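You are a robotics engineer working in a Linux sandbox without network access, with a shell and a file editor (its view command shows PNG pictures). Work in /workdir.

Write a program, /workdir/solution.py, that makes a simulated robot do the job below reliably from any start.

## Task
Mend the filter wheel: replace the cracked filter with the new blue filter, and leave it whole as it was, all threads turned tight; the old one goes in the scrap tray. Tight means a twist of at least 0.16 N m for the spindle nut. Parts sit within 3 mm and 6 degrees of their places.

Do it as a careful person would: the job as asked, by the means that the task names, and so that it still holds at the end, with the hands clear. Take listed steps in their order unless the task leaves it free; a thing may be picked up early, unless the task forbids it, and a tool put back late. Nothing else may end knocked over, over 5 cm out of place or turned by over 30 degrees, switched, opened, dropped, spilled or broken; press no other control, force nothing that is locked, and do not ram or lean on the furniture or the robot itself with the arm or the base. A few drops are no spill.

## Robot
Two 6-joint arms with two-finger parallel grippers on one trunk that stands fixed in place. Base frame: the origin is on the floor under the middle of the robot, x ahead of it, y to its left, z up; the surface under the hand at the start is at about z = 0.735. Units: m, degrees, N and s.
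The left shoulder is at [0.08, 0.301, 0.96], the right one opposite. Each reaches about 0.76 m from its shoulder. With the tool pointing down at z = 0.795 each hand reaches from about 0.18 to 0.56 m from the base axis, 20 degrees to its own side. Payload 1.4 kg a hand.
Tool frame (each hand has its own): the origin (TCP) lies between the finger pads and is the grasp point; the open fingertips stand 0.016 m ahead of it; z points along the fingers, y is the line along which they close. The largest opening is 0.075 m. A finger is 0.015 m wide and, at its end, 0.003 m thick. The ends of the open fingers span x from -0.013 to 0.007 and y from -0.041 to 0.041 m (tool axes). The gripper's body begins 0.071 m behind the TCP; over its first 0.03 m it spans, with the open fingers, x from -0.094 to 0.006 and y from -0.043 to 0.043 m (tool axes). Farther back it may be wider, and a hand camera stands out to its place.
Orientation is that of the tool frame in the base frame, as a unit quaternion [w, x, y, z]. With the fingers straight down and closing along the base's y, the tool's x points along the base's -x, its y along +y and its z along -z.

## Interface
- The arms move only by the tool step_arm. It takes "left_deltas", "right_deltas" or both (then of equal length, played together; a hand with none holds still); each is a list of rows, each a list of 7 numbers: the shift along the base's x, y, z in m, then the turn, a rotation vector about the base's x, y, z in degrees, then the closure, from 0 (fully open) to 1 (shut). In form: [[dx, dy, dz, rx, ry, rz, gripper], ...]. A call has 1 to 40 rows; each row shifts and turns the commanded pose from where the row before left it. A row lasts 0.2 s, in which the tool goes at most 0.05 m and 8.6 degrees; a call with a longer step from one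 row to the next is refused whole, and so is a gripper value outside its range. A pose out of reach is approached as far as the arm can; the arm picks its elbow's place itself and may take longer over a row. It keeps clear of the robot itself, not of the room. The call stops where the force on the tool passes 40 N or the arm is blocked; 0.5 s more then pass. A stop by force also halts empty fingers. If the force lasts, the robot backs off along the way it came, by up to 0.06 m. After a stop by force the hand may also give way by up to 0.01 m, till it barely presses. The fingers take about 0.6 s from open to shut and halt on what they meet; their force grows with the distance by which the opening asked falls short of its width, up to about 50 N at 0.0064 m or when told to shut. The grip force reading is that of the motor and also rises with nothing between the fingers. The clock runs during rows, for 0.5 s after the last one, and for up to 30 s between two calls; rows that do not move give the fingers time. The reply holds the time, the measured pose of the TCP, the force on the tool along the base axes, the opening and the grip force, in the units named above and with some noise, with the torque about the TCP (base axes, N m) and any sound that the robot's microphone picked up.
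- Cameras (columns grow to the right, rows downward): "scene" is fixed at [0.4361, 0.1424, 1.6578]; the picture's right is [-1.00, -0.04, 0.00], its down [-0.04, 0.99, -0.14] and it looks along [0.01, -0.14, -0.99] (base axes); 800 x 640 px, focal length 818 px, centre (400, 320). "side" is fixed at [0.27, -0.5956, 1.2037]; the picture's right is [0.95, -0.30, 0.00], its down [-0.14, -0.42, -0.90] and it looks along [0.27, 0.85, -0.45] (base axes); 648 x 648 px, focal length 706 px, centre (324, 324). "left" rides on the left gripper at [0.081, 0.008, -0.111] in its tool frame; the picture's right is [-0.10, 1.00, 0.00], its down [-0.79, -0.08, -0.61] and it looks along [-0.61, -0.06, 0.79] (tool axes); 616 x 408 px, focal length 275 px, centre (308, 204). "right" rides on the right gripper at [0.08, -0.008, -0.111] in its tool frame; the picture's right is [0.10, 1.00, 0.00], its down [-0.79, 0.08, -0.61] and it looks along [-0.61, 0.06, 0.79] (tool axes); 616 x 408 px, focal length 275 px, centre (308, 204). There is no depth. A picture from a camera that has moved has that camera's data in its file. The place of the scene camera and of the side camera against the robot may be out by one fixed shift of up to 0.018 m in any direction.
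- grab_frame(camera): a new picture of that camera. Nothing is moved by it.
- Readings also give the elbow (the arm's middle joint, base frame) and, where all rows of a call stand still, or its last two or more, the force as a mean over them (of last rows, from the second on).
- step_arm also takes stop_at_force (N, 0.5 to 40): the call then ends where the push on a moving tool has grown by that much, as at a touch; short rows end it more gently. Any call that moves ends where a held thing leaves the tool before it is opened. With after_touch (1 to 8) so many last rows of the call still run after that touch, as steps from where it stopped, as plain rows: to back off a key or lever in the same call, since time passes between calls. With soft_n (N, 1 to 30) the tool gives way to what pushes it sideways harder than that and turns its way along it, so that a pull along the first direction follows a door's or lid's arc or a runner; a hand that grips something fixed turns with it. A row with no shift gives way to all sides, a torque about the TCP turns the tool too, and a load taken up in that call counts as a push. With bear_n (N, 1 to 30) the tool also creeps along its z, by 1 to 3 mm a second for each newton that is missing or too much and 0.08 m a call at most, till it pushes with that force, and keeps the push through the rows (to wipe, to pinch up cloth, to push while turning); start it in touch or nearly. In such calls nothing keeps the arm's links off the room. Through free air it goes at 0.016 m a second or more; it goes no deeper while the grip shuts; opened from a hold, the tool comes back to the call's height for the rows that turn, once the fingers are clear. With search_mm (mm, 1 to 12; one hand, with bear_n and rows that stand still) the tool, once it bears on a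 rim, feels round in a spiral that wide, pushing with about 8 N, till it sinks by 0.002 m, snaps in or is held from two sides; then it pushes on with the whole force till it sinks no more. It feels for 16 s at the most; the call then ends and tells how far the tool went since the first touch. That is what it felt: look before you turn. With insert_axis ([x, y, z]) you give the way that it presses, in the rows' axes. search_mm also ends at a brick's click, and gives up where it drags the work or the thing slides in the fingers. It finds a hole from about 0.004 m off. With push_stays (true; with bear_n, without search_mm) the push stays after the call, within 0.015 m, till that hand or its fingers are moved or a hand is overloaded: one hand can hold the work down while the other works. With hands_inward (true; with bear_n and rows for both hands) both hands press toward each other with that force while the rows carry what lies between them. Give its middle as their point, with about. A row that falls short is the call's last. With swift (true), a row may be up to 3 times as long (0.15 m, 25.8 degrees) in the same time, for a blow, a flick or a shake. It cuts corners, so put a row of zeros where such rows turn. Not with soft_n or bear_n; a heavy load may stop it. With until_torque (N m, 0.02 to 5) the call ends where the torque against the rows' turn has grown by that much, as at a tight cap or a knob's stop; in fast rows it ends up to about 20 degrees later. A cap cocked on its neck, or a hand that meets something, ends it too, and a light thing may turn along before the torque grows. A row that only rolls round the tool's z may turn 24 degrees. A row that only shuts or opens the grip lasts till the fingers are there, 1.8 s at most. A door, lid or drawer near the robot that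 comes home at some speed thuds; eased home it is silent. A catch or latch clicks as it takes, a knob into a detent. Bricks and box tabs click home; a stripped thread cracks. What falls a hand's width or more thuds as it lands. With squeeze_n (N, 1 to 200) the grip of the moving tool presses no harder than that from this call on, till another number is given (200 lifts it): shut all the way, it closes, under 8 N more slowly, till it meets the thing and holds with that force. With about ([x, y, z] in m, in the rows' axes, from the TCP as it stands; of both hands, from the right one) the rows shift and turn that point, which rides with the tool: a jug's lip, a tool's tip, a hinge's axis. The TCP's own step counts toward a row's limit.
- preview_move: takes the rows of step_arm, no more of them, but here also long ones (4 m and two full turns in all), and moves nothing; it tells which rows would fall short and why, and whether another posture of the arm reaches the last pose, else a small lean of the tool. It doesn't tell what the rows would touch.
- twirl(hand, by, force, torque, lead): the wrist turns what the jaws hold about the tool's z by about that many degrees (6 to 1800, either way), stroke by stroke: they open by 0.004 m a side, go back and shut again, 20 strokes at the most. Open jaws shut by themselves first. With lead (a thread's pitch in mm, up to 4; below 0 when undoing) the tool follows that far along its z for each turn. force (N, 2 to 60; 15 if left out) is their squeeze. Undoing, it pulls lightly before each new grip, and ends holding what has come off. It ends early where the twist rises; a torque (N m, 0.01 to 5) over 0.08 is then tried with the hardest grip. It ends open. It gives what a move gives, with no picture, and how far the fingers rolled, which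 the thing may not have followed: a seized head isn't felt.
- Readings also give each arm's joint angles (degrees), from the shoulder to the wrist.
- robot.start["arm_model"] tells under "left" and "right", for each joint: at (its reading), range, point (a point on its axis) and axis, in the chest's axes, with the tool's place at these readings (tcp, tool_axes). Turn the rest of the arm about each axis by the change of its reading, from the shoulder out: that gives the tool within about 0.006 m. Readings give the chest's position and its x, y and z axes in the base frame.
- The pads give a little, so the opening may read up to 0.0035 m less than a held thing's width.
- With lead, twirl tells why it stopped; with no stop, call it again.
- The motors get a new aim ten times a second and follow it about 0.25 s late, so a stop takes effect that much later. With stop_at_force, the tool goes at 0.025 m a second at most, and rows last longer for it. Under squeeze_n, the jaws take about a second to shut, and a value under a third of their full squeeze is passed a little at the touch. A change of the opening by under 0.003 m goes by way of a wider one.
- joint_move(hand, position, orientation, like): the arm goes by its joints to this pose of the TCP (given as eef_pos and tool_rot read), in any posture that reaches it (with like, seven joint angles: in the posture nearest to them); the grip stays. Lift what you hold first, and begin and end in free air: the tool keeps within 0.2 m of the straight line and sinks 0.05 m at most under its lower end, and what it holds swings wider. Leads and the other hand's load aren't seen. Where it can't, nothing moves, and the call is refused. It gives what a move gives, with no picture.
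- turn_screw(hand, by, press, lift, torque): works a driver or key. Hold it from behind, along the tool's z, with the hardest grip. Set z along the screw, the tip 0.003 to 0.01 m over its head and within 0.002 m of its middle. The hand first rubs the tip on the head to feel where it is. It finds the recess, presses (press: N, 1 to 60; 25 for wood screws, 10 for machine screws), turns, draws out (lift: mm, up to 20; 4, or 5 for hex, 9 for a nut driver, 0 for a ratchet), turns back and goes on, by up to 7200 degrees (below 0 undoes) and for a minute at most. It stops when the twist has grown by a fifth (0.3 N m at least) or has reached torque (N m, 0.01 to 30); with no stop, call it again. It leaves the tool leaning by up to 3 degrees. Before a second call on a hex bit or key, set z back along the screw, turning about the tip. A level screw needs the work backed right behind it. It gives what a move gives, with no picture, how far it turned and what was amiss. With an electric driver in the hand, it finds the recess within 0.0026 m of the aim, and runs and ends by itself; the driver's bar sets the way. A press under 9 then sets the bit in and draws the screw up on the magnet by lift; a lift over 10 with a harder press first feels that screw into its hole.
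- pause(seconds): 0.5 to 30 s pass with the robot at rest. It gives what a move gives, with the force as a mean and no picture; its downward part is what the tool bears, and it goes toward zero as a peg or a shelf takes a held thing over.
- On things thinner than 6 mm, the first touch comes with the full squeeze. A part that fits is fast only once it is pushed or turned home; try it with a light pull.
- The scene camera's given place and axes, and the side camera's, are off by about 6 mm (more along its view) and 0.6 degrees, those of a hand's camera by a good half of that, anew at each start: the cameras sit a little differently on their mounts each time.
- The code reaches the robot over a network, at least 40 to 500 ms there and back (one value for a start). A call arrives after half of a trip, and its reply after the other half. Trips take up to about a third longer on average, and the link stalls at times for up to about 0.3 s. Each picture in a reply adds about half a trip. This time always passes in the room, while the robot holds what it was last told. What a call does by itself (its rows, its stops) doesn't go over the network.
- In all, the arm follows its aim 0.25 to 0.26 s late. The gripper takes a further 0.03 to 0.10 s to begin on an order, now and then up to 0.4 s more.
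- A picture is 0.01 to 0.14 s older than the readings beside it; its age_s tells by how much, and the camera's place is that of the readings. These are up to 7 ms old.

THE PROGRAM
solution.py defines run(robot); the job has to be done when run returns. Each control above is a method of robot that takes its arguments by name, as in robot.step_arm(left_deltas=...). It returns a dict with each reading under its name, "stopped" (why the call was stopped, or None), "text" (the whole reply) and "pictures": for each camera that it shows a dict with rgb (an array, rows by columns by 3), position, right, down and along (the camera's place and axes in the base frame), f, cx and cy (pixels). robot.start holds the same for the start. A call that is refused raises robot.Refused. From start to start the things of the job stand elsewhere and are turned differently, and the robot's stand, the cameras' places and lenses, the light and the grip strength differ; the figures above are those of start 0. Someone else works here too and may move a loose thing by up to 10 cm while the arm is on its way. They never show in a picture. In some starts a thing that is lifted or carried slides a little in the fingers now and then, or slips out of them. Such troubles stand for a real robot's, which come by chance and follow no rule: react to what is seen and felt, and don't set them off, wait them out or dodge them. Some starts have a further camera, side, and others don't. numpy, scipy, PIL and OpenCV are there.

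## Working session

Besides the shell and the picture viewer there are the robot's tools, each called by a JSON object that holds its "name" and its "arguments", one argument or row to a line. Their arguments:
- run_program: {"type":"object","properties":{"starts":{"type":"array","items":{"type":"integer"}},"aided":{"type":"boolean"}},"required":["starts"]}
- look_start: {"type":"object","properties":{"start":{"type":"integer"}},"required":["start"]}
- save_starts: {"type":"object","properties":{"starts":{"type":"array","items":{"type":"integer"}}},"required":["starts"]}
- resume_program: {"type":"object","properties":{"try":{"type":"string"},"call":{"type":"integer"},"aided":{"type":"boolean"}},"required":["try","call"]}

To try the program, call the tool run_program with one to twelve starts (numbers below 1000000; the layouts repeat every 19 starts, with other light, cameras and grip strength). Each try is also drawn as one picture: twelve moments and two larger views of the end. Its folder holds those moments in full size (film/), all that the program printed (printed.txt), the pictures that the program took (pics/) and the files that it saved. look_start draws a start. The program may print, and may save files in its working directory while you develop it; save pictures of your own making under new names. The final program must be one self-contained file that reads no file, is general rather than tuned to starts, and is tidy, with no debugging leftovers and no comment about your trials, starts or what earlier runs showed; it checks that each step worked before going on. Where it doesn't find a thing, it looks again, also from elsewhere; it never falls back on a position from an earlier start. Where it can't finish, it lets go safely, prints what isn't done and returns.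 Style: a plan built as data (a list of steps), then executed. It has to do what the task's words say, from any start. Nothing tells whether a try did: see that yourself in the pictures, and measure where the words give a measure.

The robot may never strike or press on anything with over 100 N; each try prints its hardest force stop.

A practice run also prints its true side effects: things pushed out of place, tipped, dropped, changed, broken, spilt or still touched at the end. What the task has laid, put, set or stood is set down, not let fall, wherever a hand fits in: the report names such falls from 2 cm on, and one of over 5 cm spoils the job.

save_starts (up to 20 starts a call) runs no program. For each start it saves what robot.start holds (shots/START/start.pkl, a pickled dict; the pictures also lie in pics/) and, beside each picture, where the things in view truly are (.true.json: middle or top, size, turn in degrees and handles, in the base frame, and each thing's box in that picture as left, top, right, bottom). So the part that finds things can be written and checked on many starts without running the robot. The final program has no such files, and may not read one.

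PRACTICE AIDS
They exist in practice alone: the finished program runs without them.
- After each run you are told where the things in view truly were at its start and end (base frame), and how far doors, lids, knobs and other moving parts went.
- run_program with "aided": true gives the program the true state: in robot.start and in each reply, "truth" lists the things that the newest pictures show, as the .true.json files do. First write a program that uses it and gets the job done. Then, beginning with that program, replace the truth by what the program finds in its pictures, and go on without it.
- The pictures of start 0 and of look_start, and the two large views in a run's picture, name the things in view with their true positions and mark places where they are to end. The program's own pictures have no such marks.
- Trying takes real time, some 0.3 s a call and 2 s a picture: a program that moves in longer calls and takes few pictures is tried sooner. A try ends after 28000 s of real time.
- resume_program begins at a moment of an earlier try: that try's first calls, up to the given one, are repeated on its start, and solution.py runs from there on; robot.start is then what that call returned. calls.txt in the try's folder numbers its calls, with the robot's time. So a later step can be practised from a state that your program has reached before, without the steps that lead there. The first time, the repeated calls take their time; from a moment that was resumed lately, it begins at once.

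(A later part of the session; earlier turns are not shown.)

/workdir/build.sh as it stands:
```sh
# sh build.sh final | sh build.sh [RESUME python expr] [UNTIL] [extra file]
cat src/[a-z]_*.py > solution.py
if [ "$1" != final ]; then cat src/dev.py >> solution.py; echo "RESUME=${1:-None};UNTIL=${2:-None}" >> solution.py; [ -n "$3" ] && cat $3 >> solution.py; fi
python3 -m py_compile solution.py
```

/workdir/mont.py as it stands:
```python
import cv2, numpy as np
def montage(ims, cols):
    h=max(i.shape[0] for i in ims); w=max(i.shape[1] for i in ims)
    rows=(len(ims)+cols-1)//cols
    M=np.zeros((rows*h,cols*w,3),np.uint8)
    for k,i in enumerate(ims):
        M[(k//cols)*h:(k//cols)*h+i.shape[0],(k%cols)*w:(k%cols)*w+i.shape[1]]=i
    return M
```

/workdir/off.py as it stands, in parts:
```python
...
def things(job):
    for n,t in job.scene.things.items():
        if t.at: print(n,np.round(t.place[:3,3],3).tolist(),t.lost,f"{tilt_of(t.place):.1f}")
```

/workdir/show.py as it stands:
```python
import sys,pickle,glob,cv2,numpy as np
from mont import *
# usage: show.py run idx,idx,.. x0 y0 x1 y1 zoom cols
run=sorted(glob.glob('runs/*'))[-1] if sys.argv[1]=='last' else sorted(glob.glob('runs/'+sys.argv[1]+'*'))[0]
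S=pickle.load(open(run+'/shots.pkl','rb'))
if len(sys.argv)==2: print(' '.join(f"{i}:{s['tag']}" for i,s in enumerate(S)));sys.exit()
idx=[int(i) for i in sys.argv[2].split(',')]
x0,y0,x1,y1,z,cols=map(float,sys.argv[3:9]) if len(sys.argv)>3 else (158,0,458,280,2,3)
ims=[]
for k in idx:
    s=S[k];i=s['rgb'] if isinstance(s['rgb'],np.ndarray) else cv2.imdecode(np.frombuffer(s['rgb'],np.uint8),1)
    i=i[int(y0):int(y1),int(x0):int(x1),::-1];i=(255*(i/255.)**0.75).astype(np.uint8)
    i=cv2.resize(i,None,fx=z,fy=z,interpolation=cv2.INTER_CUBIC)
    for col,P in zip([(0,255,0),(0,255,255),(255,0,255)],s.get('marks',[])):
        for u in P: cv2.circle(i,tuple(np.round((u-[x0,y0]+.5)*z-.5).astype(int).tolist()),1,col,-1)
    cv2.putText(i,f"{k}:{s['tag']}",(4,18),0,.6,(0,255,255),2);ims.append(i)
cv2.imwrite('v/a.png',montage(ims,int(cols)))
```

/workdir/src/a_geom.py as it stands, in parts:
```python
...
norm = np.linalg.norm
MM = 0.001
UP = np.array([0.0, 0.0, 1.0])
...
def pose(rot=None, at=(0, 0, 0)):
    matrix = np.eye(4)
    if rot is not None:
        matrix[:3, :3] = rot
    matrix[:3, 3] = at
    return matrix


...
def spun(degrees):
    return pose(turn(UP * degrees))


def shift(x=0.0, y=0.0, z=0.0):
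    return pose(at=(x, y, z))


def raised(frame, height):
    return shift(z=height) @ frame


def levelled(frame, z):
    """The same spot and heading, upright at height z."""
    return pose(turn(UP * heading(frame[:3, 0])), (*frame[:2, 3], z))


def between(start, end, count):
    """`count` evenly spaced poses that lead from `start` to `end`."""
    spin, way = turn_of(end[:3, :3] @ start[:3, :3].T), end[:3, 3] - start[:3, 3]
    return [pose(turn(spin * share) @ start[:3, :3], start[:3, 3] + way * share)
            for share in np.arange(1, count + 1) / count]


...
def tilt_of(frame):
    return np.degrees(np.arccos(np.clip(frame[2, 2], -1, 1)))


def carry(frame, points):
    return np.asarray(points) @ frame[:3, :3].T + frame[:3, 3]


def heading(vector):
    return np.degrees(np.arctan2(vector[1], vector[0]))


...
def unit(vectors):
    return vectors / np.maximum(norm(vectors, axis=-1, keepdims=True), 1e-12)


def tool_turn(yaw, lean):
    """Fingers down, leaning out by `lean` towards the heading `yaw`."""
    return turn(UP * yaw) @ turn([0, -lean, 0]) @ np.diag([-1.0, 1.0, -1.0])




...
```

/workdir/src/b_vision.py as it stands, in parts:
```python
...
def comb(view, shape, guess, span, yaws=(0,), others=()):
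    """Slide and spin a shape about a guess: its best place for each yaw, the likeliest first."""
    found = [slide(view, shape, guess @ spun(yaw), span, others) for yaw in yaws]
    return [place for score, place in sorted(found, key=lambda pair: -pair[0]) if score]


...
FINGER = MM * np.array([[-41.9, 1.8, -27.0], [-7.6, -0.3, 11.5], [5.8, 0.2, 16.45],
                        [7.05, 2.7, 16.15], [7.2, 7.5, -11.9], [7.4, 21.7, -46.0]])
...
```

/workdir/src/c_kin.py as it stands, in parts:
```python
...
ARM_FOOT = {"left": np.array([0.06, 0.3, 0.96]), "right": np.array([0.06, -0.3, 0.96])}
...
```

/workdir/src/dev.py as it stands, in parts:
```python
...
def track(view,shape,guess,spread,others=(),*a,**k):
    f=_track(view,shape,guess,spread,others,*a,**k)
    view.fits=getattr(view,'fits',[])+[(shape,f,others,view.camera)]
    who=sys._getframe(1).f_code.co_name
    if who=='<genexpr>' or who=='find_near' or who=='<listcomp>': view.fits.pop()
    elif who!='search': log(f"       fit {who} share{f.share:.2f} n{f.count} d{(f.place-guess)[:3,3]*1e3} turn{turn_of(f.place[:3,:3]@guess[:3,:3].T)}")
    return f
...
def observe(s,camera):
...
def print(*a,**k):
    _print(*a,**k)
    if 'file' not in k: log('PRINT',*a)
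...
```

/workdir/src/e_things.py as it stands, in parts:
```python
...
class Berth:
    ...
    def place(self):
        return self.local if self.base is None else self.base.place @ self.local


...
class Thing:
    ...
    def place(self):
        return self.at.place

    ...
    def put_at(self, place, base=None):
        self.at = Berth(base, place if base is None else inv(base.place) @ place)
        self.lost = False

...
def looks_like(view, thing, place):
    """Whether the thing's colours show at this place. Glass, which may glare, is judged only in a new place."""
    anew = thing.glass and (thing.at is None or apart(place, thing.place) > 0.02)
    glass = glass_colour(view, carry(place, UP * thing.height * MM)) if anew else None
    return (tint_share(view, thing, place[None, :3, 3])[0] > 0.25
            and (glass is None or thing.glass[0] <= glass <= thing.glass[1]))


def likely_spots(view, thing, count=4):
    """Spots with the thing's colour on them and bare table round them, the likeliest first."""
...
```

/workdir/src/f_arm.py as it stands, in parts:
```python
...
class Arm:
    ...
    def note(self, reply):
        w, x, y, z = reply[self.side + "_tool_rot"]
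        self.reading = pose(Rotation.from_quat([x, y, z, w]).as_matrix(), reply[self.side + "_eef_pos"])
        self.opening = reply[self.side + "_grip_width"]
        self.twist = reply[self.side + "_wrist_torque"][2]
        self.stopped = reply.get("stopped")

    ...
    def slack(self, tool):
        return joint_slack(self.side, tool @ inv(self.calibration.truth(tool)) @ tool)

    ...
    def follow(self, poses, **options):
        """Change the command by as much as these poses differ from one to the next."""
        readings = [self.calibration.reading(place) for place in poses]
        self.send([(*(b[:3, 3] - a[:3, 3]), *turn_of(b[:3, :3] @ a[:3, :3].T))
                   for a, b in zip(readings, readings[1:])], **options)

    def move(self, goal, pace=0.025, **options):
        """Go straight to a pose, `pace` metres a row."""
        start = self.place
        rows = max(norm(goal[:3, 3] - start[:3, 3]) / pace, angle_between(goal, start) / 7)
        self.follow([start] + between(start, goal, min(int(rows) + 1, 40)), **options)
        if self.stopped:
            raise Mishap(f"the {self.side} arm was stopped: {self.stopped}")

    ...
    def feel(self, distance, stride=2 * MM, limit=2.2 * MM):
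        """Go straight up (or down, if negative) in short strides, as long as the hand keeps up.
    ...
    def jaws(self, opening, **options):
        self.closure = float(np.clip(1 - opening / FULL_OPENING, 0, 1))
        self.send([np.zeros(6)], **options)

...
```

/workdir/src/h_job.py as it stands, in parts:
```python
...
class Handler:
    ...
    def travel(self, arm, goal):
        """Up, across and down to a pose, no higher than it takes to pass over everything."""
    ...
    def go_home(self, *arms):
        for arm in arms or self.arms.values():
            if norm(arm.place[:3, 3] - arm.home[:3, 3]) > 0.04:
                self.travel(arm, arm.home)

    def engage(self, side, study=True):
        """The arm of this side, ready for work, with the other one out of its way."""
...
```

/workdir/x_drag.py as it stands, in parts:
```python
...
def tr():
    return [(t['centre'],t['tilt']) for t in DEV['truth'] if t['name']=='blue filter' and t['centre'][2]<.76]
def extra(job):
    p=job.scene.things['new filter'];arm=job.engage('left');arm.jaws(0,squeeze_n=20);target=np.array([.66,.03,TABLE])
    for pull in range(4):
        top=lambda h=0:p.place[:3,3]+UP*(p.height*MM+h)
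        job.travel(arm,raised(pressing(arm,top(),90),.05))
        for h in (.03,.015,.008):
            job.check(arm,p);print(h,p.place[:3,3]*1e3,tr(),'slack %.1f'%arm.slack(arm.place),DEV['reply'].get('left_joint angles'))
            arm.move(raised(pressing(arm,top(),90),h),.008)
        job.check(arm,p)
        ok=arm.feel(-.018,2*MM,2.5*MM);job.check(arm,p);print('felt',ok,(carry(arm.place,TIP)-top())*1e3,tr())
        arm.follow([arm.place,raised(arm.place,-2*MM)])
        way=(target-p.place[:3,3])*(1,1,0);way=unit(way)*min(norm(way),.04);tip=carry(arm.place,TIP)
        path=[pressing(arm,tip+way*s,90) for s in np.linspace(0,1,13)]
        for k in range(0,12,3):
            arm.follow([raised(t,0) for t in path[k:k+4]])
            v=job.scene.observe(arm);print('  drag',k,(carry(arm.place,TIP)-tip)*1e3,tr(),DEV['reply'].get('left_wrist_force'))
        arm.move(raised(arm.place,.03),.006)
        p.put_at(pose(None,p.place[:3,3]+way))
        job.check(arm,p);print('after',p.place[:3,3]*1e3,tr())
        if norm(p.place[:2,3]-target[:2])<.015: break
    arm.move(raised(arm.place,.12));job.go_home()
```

```bash
cd /workdir && cat runs/031_start100/printed.txt | cut -c1-200; grep -v "look#\|PRINT\|fit " runs/031_start100/log.txt | cut -c1-330
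```

```text
(-0.04, 0.04, 64) 0
    [22.3, 71.1, 0.0, 67.6, -18.0, 94.3, -92.2] [711.4  94.2 781.5] slack18.0 0.81 top-tip out51.1 side0.6 up-38.4 filter[785.52  72.29 737.23]
    [22.3, 71.1, 0.0, 67.6, -18.0, 94.3, -92.2] [711.4  94.2 781.5] slack18.0 0.81 top-tip out50.9 side1.0 up-38.1 filter[784.93  72.6  737.56]
    [22.3, 71.1, 0.0, 67.6, -18.0, 94.3, -92.2] [711.4  94.2 781.5] slack18.0 0.80 top-tip out50.5 side0.1 up-38.2 filter[785.44  72.73 737.44]
    [22.3, 71.1, 0.0, 67.6, -18.0, 94.3, -92.2] [711.5  94.2 781.5] slack18.0 0.83 top-tip out51.1 side-0.5 up-38.5 filter[786.16  72.48 737.13]
(-0.025, 0.03, 64) 0
    [22.2, 76.4, 0.0, 59.0, -14.9, 94.2, -92.3] [726.1  89.2 772. ] slack13.7 0.78 top-tip out35.9 side1.0 up-29.3 filter[786.89  73.44 737.64]
    [22.1, 76.3, 0.0, 59.0, -14.9, 94.2, -92.3] [726.2  89.4 772.2] slack13.7 0.80 top-tip out35.7 side0.9 up-29.0 filter[786.83  73.88 738.12]
    [22.1, 76.3, 0.0, 59.0, -14.9, 94.2, -92.3] [726.2  89.4 772.1] slack13.7 0.79 top-tip out35.9 side0.7 up-29.1 filter[787.    73.58 737.95]
    [22.1, 76.3, 0.0, 59.0, -14.9, 94.2, -92.3] [726.2  89.4 772.1] slack13.7 0.80 top-tip out35.9 side0.6 up-29.0 filter[786.96  73.58 738.08]
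(-0.015, 0.025, 64) 0
    [22.1, 79.8, 0.0, 52.9, -12.3, 94.1, -92.3] [734.9  86.7 766.3] slack10.7 0.88 top-tip out25.3 side2.2 up-20.8 filter[783.53  76.88 740.79]
    [22.0, 79.8, 0.0, 52.8, -12.3, 94.1, -92.3] [735.   86.7 766.5] slack10.7 0.78 top-tip out26.8 side0.5 up-23.3 filter[787.15  73.64 738.56]
    [22.0, 79.8, 0.0, 52.8, -12.3, 94.1, -92.3] [735.   86.7 766.4] slack10.7 0.79 top-tip out26.9 side0.4 up-23.4 filter[787.2   73.49 738.42]
    [22.0, 79.8, 0.0, 52.8, -12.3, 94.1, -92.3] [735.   86.7 766.4] slack10.7 0.80 top-tip out26.8 side0.3 up-23.3 filter[787.1   73.46 738.51]
(-0.008, 0.02, 64) 0
    [22.0, 83.1, 0.0, 47.1, -9.7, 94.0, -92.3] [741.9  84.2 761. ] slack7.8 0.86 top-tip out19.0 side2.0 up-15.7 filter[785.07  76.39 740.95]
    [22.0, 83.1, 0.0, 47.1, -9.7, 94.1, -92.3] [741.9  84.1 761.1] slack7.8 0.77 top-tip out20.5 side0.6 up-17.9 filter[788.13  73.09 738.91]
    [22.0, 83.1, 0.0, 47.1, -9.7, 94.1, -92.3] [741.9  84.1 761.1] slack7.8 0.90 top-tip out19.3 side2.2 up-15.5 filter[784.85  75.91 741.18]
    [22.0, 83.1, 0.0, 47.1, -9.7, 94.1, -92.3] [741.9  84.2 761. ] slack7.8 0.90 top-tip out19.3 side2.1 up-15.4 filter[784.77  75.97 741.19]
(-0.003, 0.02, 64) 0
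    [22.0, 85.3, 0.0, 42.4, -7.3, 94.0, -92.4] [747.1  82.3 761. ] slack5.6 0.88 top-tip out14.2 side2.4 up-15.6 filter[785.24  76.28 741.27]
    [22.0, 85.3, 0.0, 42.4, -7.3, 94.0, -92.4] [747.1  82.4 760.9] slack5.6 0.85 top-tip out14.1 side1.9 up-15.6 filter[785.76  76.05 741.17]
    [22.0, 85.3, 0.0, 42.4, -7.3, 94.0, -92.4] [747.   82.4 760.7] slack5.6 0.88 top-tip out14.5 side1.6 up-15.7 filter[785.95  75.61 740.9 ]
    [22.0, 85.3, 0.0, 42.4, -7.3, 94.0, -92.4] [747.   82.5 760.6] slack5.6 0.88 top-tip out14.5 side2.0 up-15.2 filter[785.39  75.94 741.28]
(0, 0.02, 64) 0
    [22.0, 86.8, 0.0, 39.3, -5.6, 94.0, -92.4] [750.3  81.4 760.6] slack4.0 0.89 top-tip out12.1 side1.4 up-15.5 filter[787.13  75.34 741.14]
    [22.0, 86.8, 0.0, 39.4, -5.6, 94.0, -92.4] [750.2  81.5 760.4] slack4.1 0.91 top-tip out12.2 side1.6 up-15.1 filter[786.77  75.52 741.41]
    [22.0, 86.8, 0.0, 39.4, -5.6, 94.0, -92.4] [750.1  81.5 760.2] slack4.1 0.90 top-tip out12.9 side1.2 up-15.7 filter[787.88  74.19 740.58]
    [22.0, 86.8, 0.0, 39.4, -5.6, 94.0, -92.4] [750.1  81.6 760.1] slack4.1 0.88 top-tip out12.4 side1.4 up-14.7 filter[786.91  75.38 741.51]
(0.004, 0.02, 64) 0
    [21.9, 88.9, 0.0, 34.8, -3.2, 93.7, -92.5] [754.   80.2 760. ] slack1.9 0.86 top-tip out10.4 side2.1 up-14.4 filter[789.1   75.23 741.88]
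    [21.9, 88.9, 0.0, 35.0, -3.1, 93.6, -92.5] [753.6  80.  758.5] slack1.8 0.88 top-tip out11.1 side2.0 up-13.2 filter[789.37  74.7  741.44]
    [21.9, 88.9, 0.0, 35.0, -3.1, 93.6, -92.5] [753.5  80.1 758.4] slack1.9 0.81 top-tip out11.3 side1.7 up-13.3 filter[789.56  74.44 741.23]
    [21.9, 88.9, 0.0, 35.0, -3.1, 93.6, -92.5] [753.5  80.2 758.4] slack1.9 0.83 top-tip out11.3 side1.6 up-13.2 filter[789.59  74.47 741.35]
(0.008, 0.02, 64) 0
    [21.8, 91.4, 0.0, 30.0, 0.0, 93.5, -92.5] [756.   79.9 755.7] slack-0.4 0.75 top-tip out13.3 side1.3 up-14.5 filter[793.85  70.41 737.42]
    [21.8, 91.3, 0.0, 30.3, 0.0, 93.5, -92.5] [755.   80.5 753.5] slack-0.2 0.90 top-tip out13.1 side1.4 up-7.6 filter[792.42  73.85 741.83]
    [21.8, 91.3, 0.0, 30.3, 0.0, 93.5, -92.5] [755.   80.6 753.6] slack-0.2 0.81 top-tip out13.1 side1.0 up-7.9 filter[792.68  73.78 741.69]
    [21.8, 91.3, 0.0, 30.3, 0.0, 93.5, -92.5] [755.   80.6 753.7] slack-0.2 0.78 top-tip out15.5 side0.7 up-10.4 filter[795.13  69.98 739.34]
Done t=123 calls=93 pics=31
STEP end call 16
  17 t30 l jaws n1 cmd[0. 0. 0.] got[0.36 0.4  0.52] at[-283.88  265.29  244.42] y-0 l0 F[-0.7  0.2 -0.3] Mz-0.03 w0.0
  18 t36 l travel n24 cmd[ 448.49 -330.78 -174.28] got[ 447.87 -331.87 -149.95] at[164.   -66.58  94.47] y-107 l64 F[-5.4  3.1  2.7] Mz0.07 w0.0
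  19 t37 l travel n2 cmd[  0.91  -0.47 -19.27] got[  1.45  -0.79 -17.73] at[165.45 -67.36  76.74] y-107 l64 F[-0.5 -0.4  1.2] Mz0.03 w0.0
  20 t38 l extra n3 cmd[-0.24  0.1  -9.95] got[ -0.32  -0.03 -11.08] at[165.13 -67.39  65.66] y-107 l64 F[-2.9  0.8  0.8] Mz-0.01 w0.0
  29 t48 l extra n3 cmd[ 14.05  -4.59 -10.65] got[14.8  -4.85 -8.79] at[180.04 -72.24  56.87] y-107 l65 F[-5.6  1.3  2.3] Mz0.00 w0.0
  38 t57 l extra n3 cmd[ 9.43 -3.08 -5.46] got[ 8.83 -2.71 -5.28] at[188.96 -74.64  51.59] y-107 l65 F[-4.2  2.   1.3] Mz0.02 w0.0
  47 t67 l extra n3 cmd[ 6.58 -2.15 -5.33] got[ 7.01 -2.43 -5.05] at[196.07 -77.07  46.65] y-107 l65 F[-2.  -0.1  2.1] Mz0.05 w0.0
  56 t77 l extra n3 cmd[ 4.8  -1.58 -0.25] got[ 5.16 -1.81  0.28] at[201.23 -78.87  46.92] y-107 l65 F[0.  0.  0.5] Mz0.02 w0.0
  65 t87 l extra n3 cmd[ 2.89 -0.95 -0.15] got[ 3.27 -1.03  0.28] at[204.42 -79.71  46.69] y-107 l65 F[ 3.9 -3.  -0.6] Mz0.02 w0.0
  74 t97 l extra n3 cmd[ 3.86 -1.27 -0.21] got[ 3.87 -1.41  0.33] at[208.11 -80.83  46.31] y-108 l64 F[ 7.9 -4.1 -3.2] Mz0.11 w0.0
  83 t107 l extra n3 cmd[ 3.89 -1.28 -0.22] got[ 2.58 -0.28 -2.5 ] at[210.26 -81.14  42.07] y-108 l64 F[ 8.  -4.9 -4.1] Mz0.05 w0.0
  92 t117 l extra n4 cmd[-42.03  13.25  88.29] got[-39.42  11.61  98.6 ] at[170.04 -68.88 138.69] y-107 l62 F[-7.1  3.3  1.3] Mz0.00 w0.0
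  93 t123 l travel n23 cmd[-454.54  332.39  131.79] got[-456.72  334.21   98.97] at[-286.69  265.33  237.66] y0 l1 F[-0.8 -1.  -0.3] Mz0.06 w0.0
```

View /workdir/runs/031_start100/film.png

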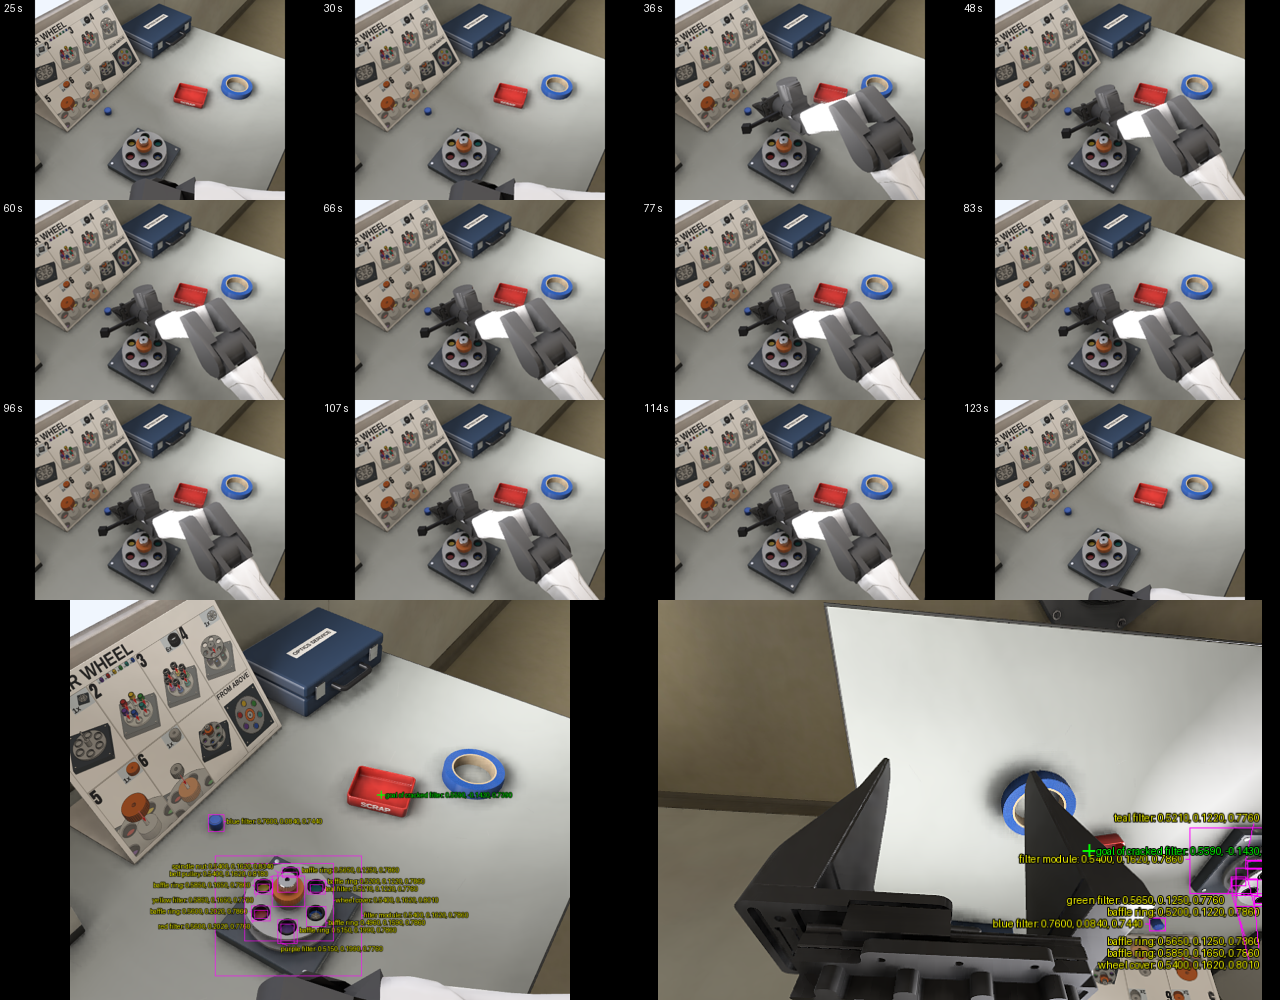

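```bash
cd /workdir && python3 t.py 027_start100 2>&1 | cut -c1-220 | head -24; python3 show.py 031_start100 3,15,19,27 150 100 450 330 3 2
```

```text
1 10 0.95 read [-17.75  43.64  44.93  65.61   0.4    1.14] true-read [ 0.26 -6.56 10.16 -8.62 -0.78  4.53] [-2.62 -3.02  5.36] [-3.33 -4.21  4.44]
2 12 0.94 read [-22.12  43.01  44.97  70.27  10.58  34.96] true-read [-0.03 -6.65 10.23 -8.66 -0.55  4.86] [-1.33 -4.62  4.48] [-3.55 -4.97  4.57]
3 14 0.96 read [-14.3   47.33  39.2   74.76  -6.35  40.84] true-read [ 0.37 -6.34 10.   -8.3  -0.94 -4.27] [-3.28 -1.59  3.86] [-2.43 -3.64  4.46]
5 none
6 none
7 24 0.95 read [-15.62  56.91  32.09  74.03 -13.49  63.75] true-read [  0.49 -11.93  24.08 -14.78  -0.58  -4.37] [-29.68   8.93 -10.5 ] [-1.3  -1.29  4.67]
8 25 0.74 read [-15.61  57.31  31.67  75.61 -13.21  63.69] true-read [   1.89    8.65  -17.34 -340.29    1.43   58.71] [15.43 14.64  3.47] [ -3.13  -1.88 -55.27]
10 none
11 none
12 36 0.96 read [-14.15  68.13   8.44  82.64 -15.25  49.21] true-read [  0.49  -9.43  17.07 -11.91  -0.68  -4.26] [ 2.04 -0.27  6.71] [-2.04 -2.72  4.43]
14 none
```

View /workdir/v/a.png

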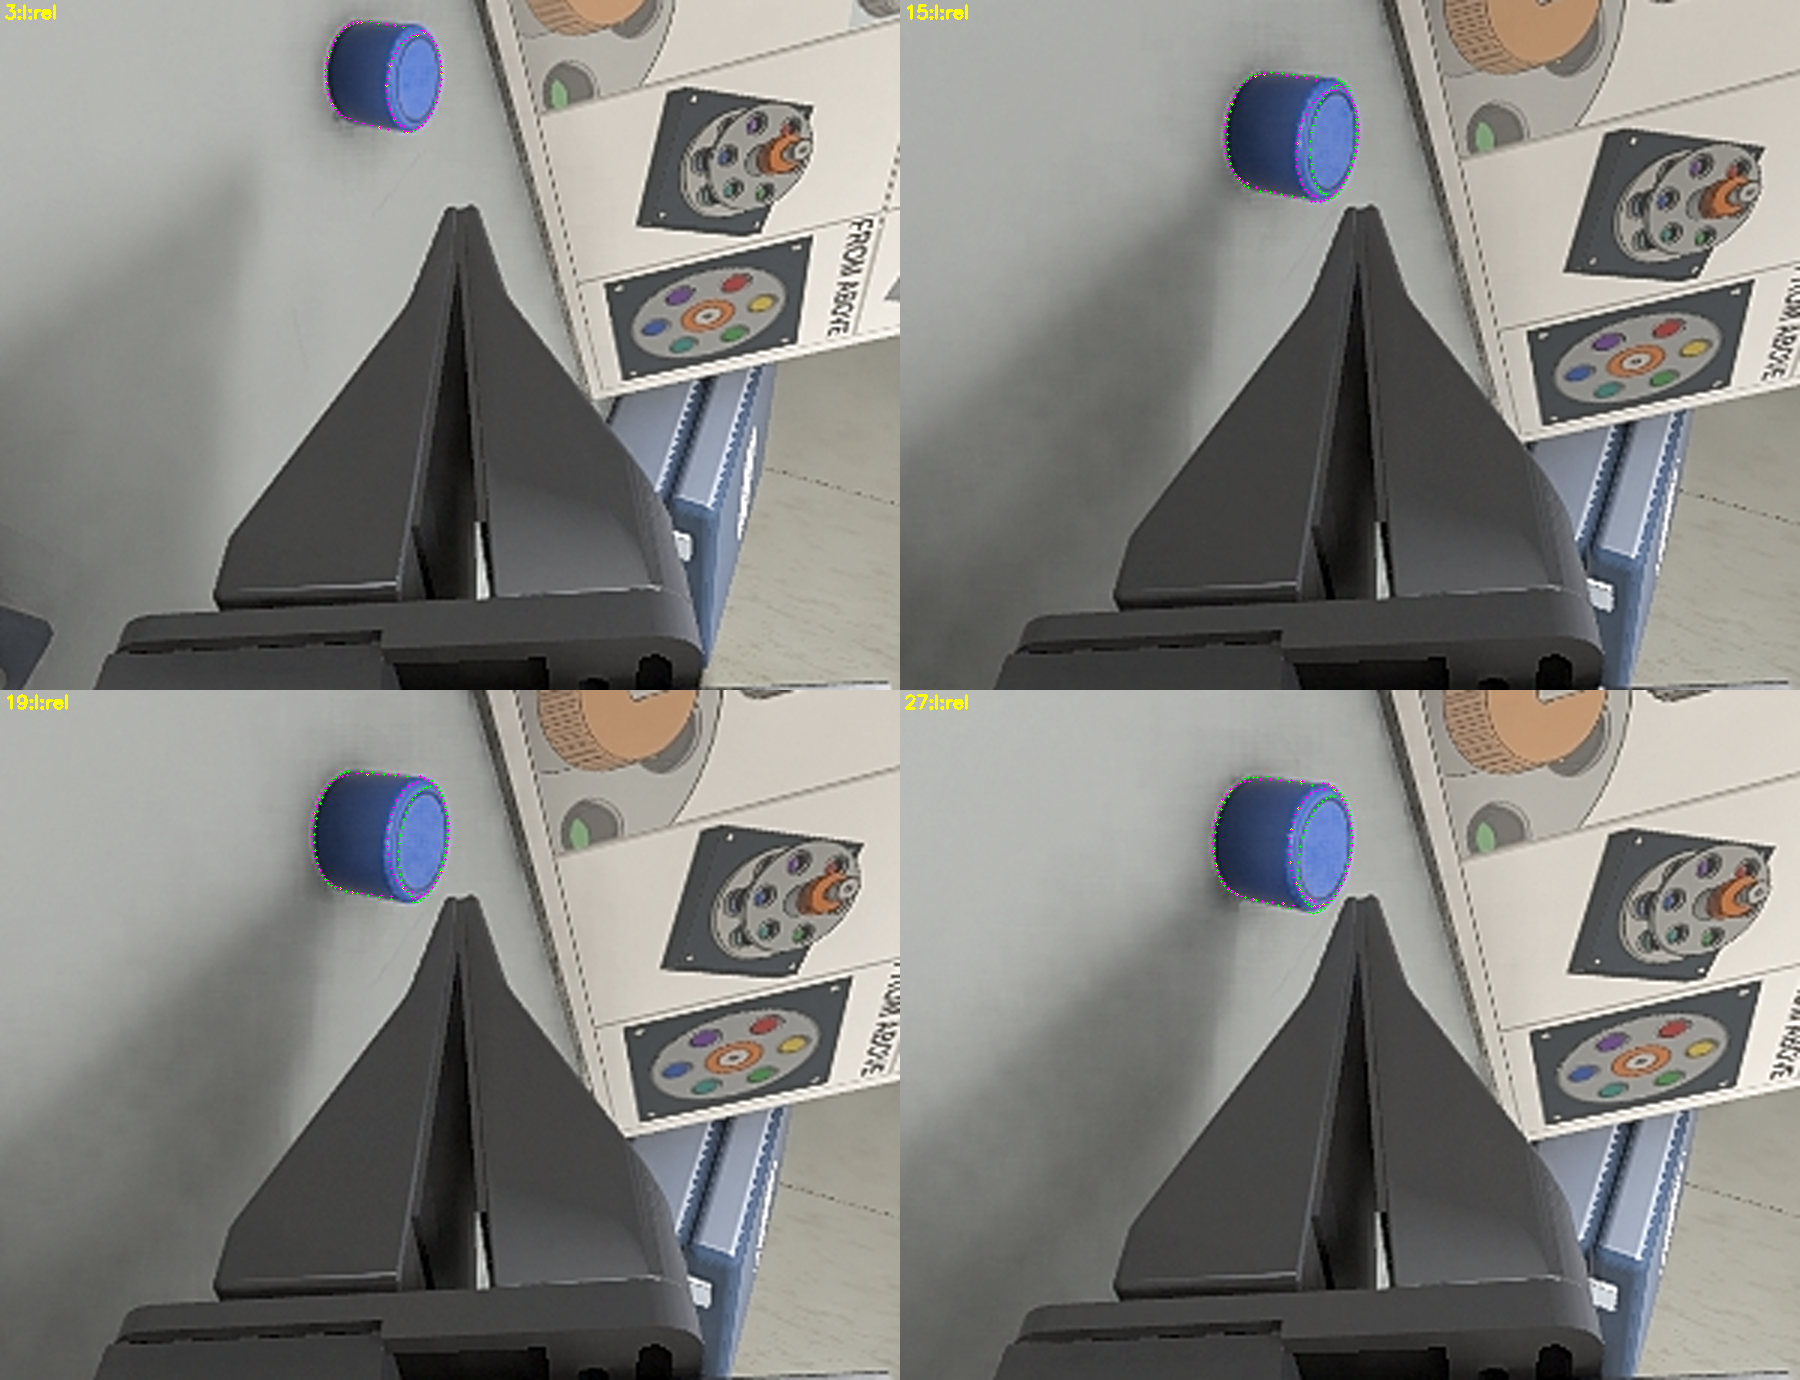

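```bash
cd /workdir && cat > x_far.py <<'E'
TIP=FINGER[2]*(1,0,1)
def rel(job,arm,p):
    v=job.scene.observe(arm);p.lost=True;best=None
    for spot in likely_spots(v,p):
        for z in (-.02,-.01,0,.01,.02):
            ray=spot+UP*.009-v.eye;g=pose(None,v.eye+ray*(ray[2]+z)/ray[2]-UP*.009)
            for s in comb(v,p.shape,g,.012):
                f=track(v,p.shape,s,(1,1,1,.01,.01,.01))
                if looks_like(v,p,f.place) and (best is None or f.count*f.share>best.count*best.share): best=f
    p.lost=False
    if best is None: return 'none'
    p.put_at(levelled(best.place,best.place[2,3]))
    d=carry(best.place,(0,0,.018))-carry(arm.place,TIP);o=unit((arm.place[:3,3]-ARM_FOOT['left'])*(1,1,0))
    return f"{best.share:.2f} out{d@o*1e3:.1f} side{d@np.cross(UP,o)*1e3:.1f} up{d[2]*1e3:.1f} z{best.place[2,3]*1e3:.0f}"
def tr():
    return [(t['centre'][:2],t['tilt']) for t in DEV['truth'] if t['name']=='blue filter' and t['centre'][2]<.76]
def extra(job):
    p=job.scene.things['new filter'];arm=job.engage('left');arm.jaws(0,squeeze_n=20)
    top=p.place[:3,3]+UP*.018;o=unit((top-ARM_FOOT['left'])*(1,1,0));yaw=heading(o)
    at=lambda out,up,lean:pose(tool_turn(yaw,lean),top+o*out+UP*up)@spun(90)@shift(*-TIP)
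    if norm((top-ARM_FOOT['left'])[:2])>.7:
        last=at(-.04,.06,62);job.travel(arm,raised(last,.05));arm.move(last)
        print('lean read',180-tilt_of(arm.reading),'true',180-tilt_of(arm.place))
        for e in (45,36,30,25,21):
            g=next(t for t in (at(x,.045,62) for x in np.arange(-.06,.04,.001)) if arm.slack(t)<(e-18)/2)
            arm.follow([last]+between(last,g,3));last=g;arm.note(arm.robot.pause(seconds=1.5))
            print(e,DEV['reply'].get('left_joint angles')[3],rel(job,arm,p))
        arm.move(raised(at(-.01,.12,60),0));return job.go_home()
    for d in (0,-.005,-.008):
        top=p.place[:3,3]+UP*.018
        lean=next(l for l in range(30,70,2) if arm.slack(at(0,0,l))>10)
        job.travel(arm,at(0,.05,lean))
        for h in (.025,.012,.007):
            rel(job,arm,p);top=p.place[:3,3]+UP*.018;arm.move(at(d,h,lean),.006)
        ok=arm.feel(-.016,2*MM,2.5*MM);print('d',d,'lean',lean,'felt',ok,rel(job,arm,p),tr())
        arm.follow([arm.place,raised(arm.place,-2*MM)]);s=arm.place
        for k in range(2):
            arm.follow([s]+between(s,pose(at=-o*.008)@s,4));print('   ',rel(job,arm,p),tr(),DEV['truth'] and '')
        arm.move(raised(arm.place,.03),.006);print('  up',rel(job,arm,p),tr())
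    arm.move(raised(arm.place,.1));job.go_home()
E
sh build.sh None 1 x_far.py
```

```text
(no output)
```

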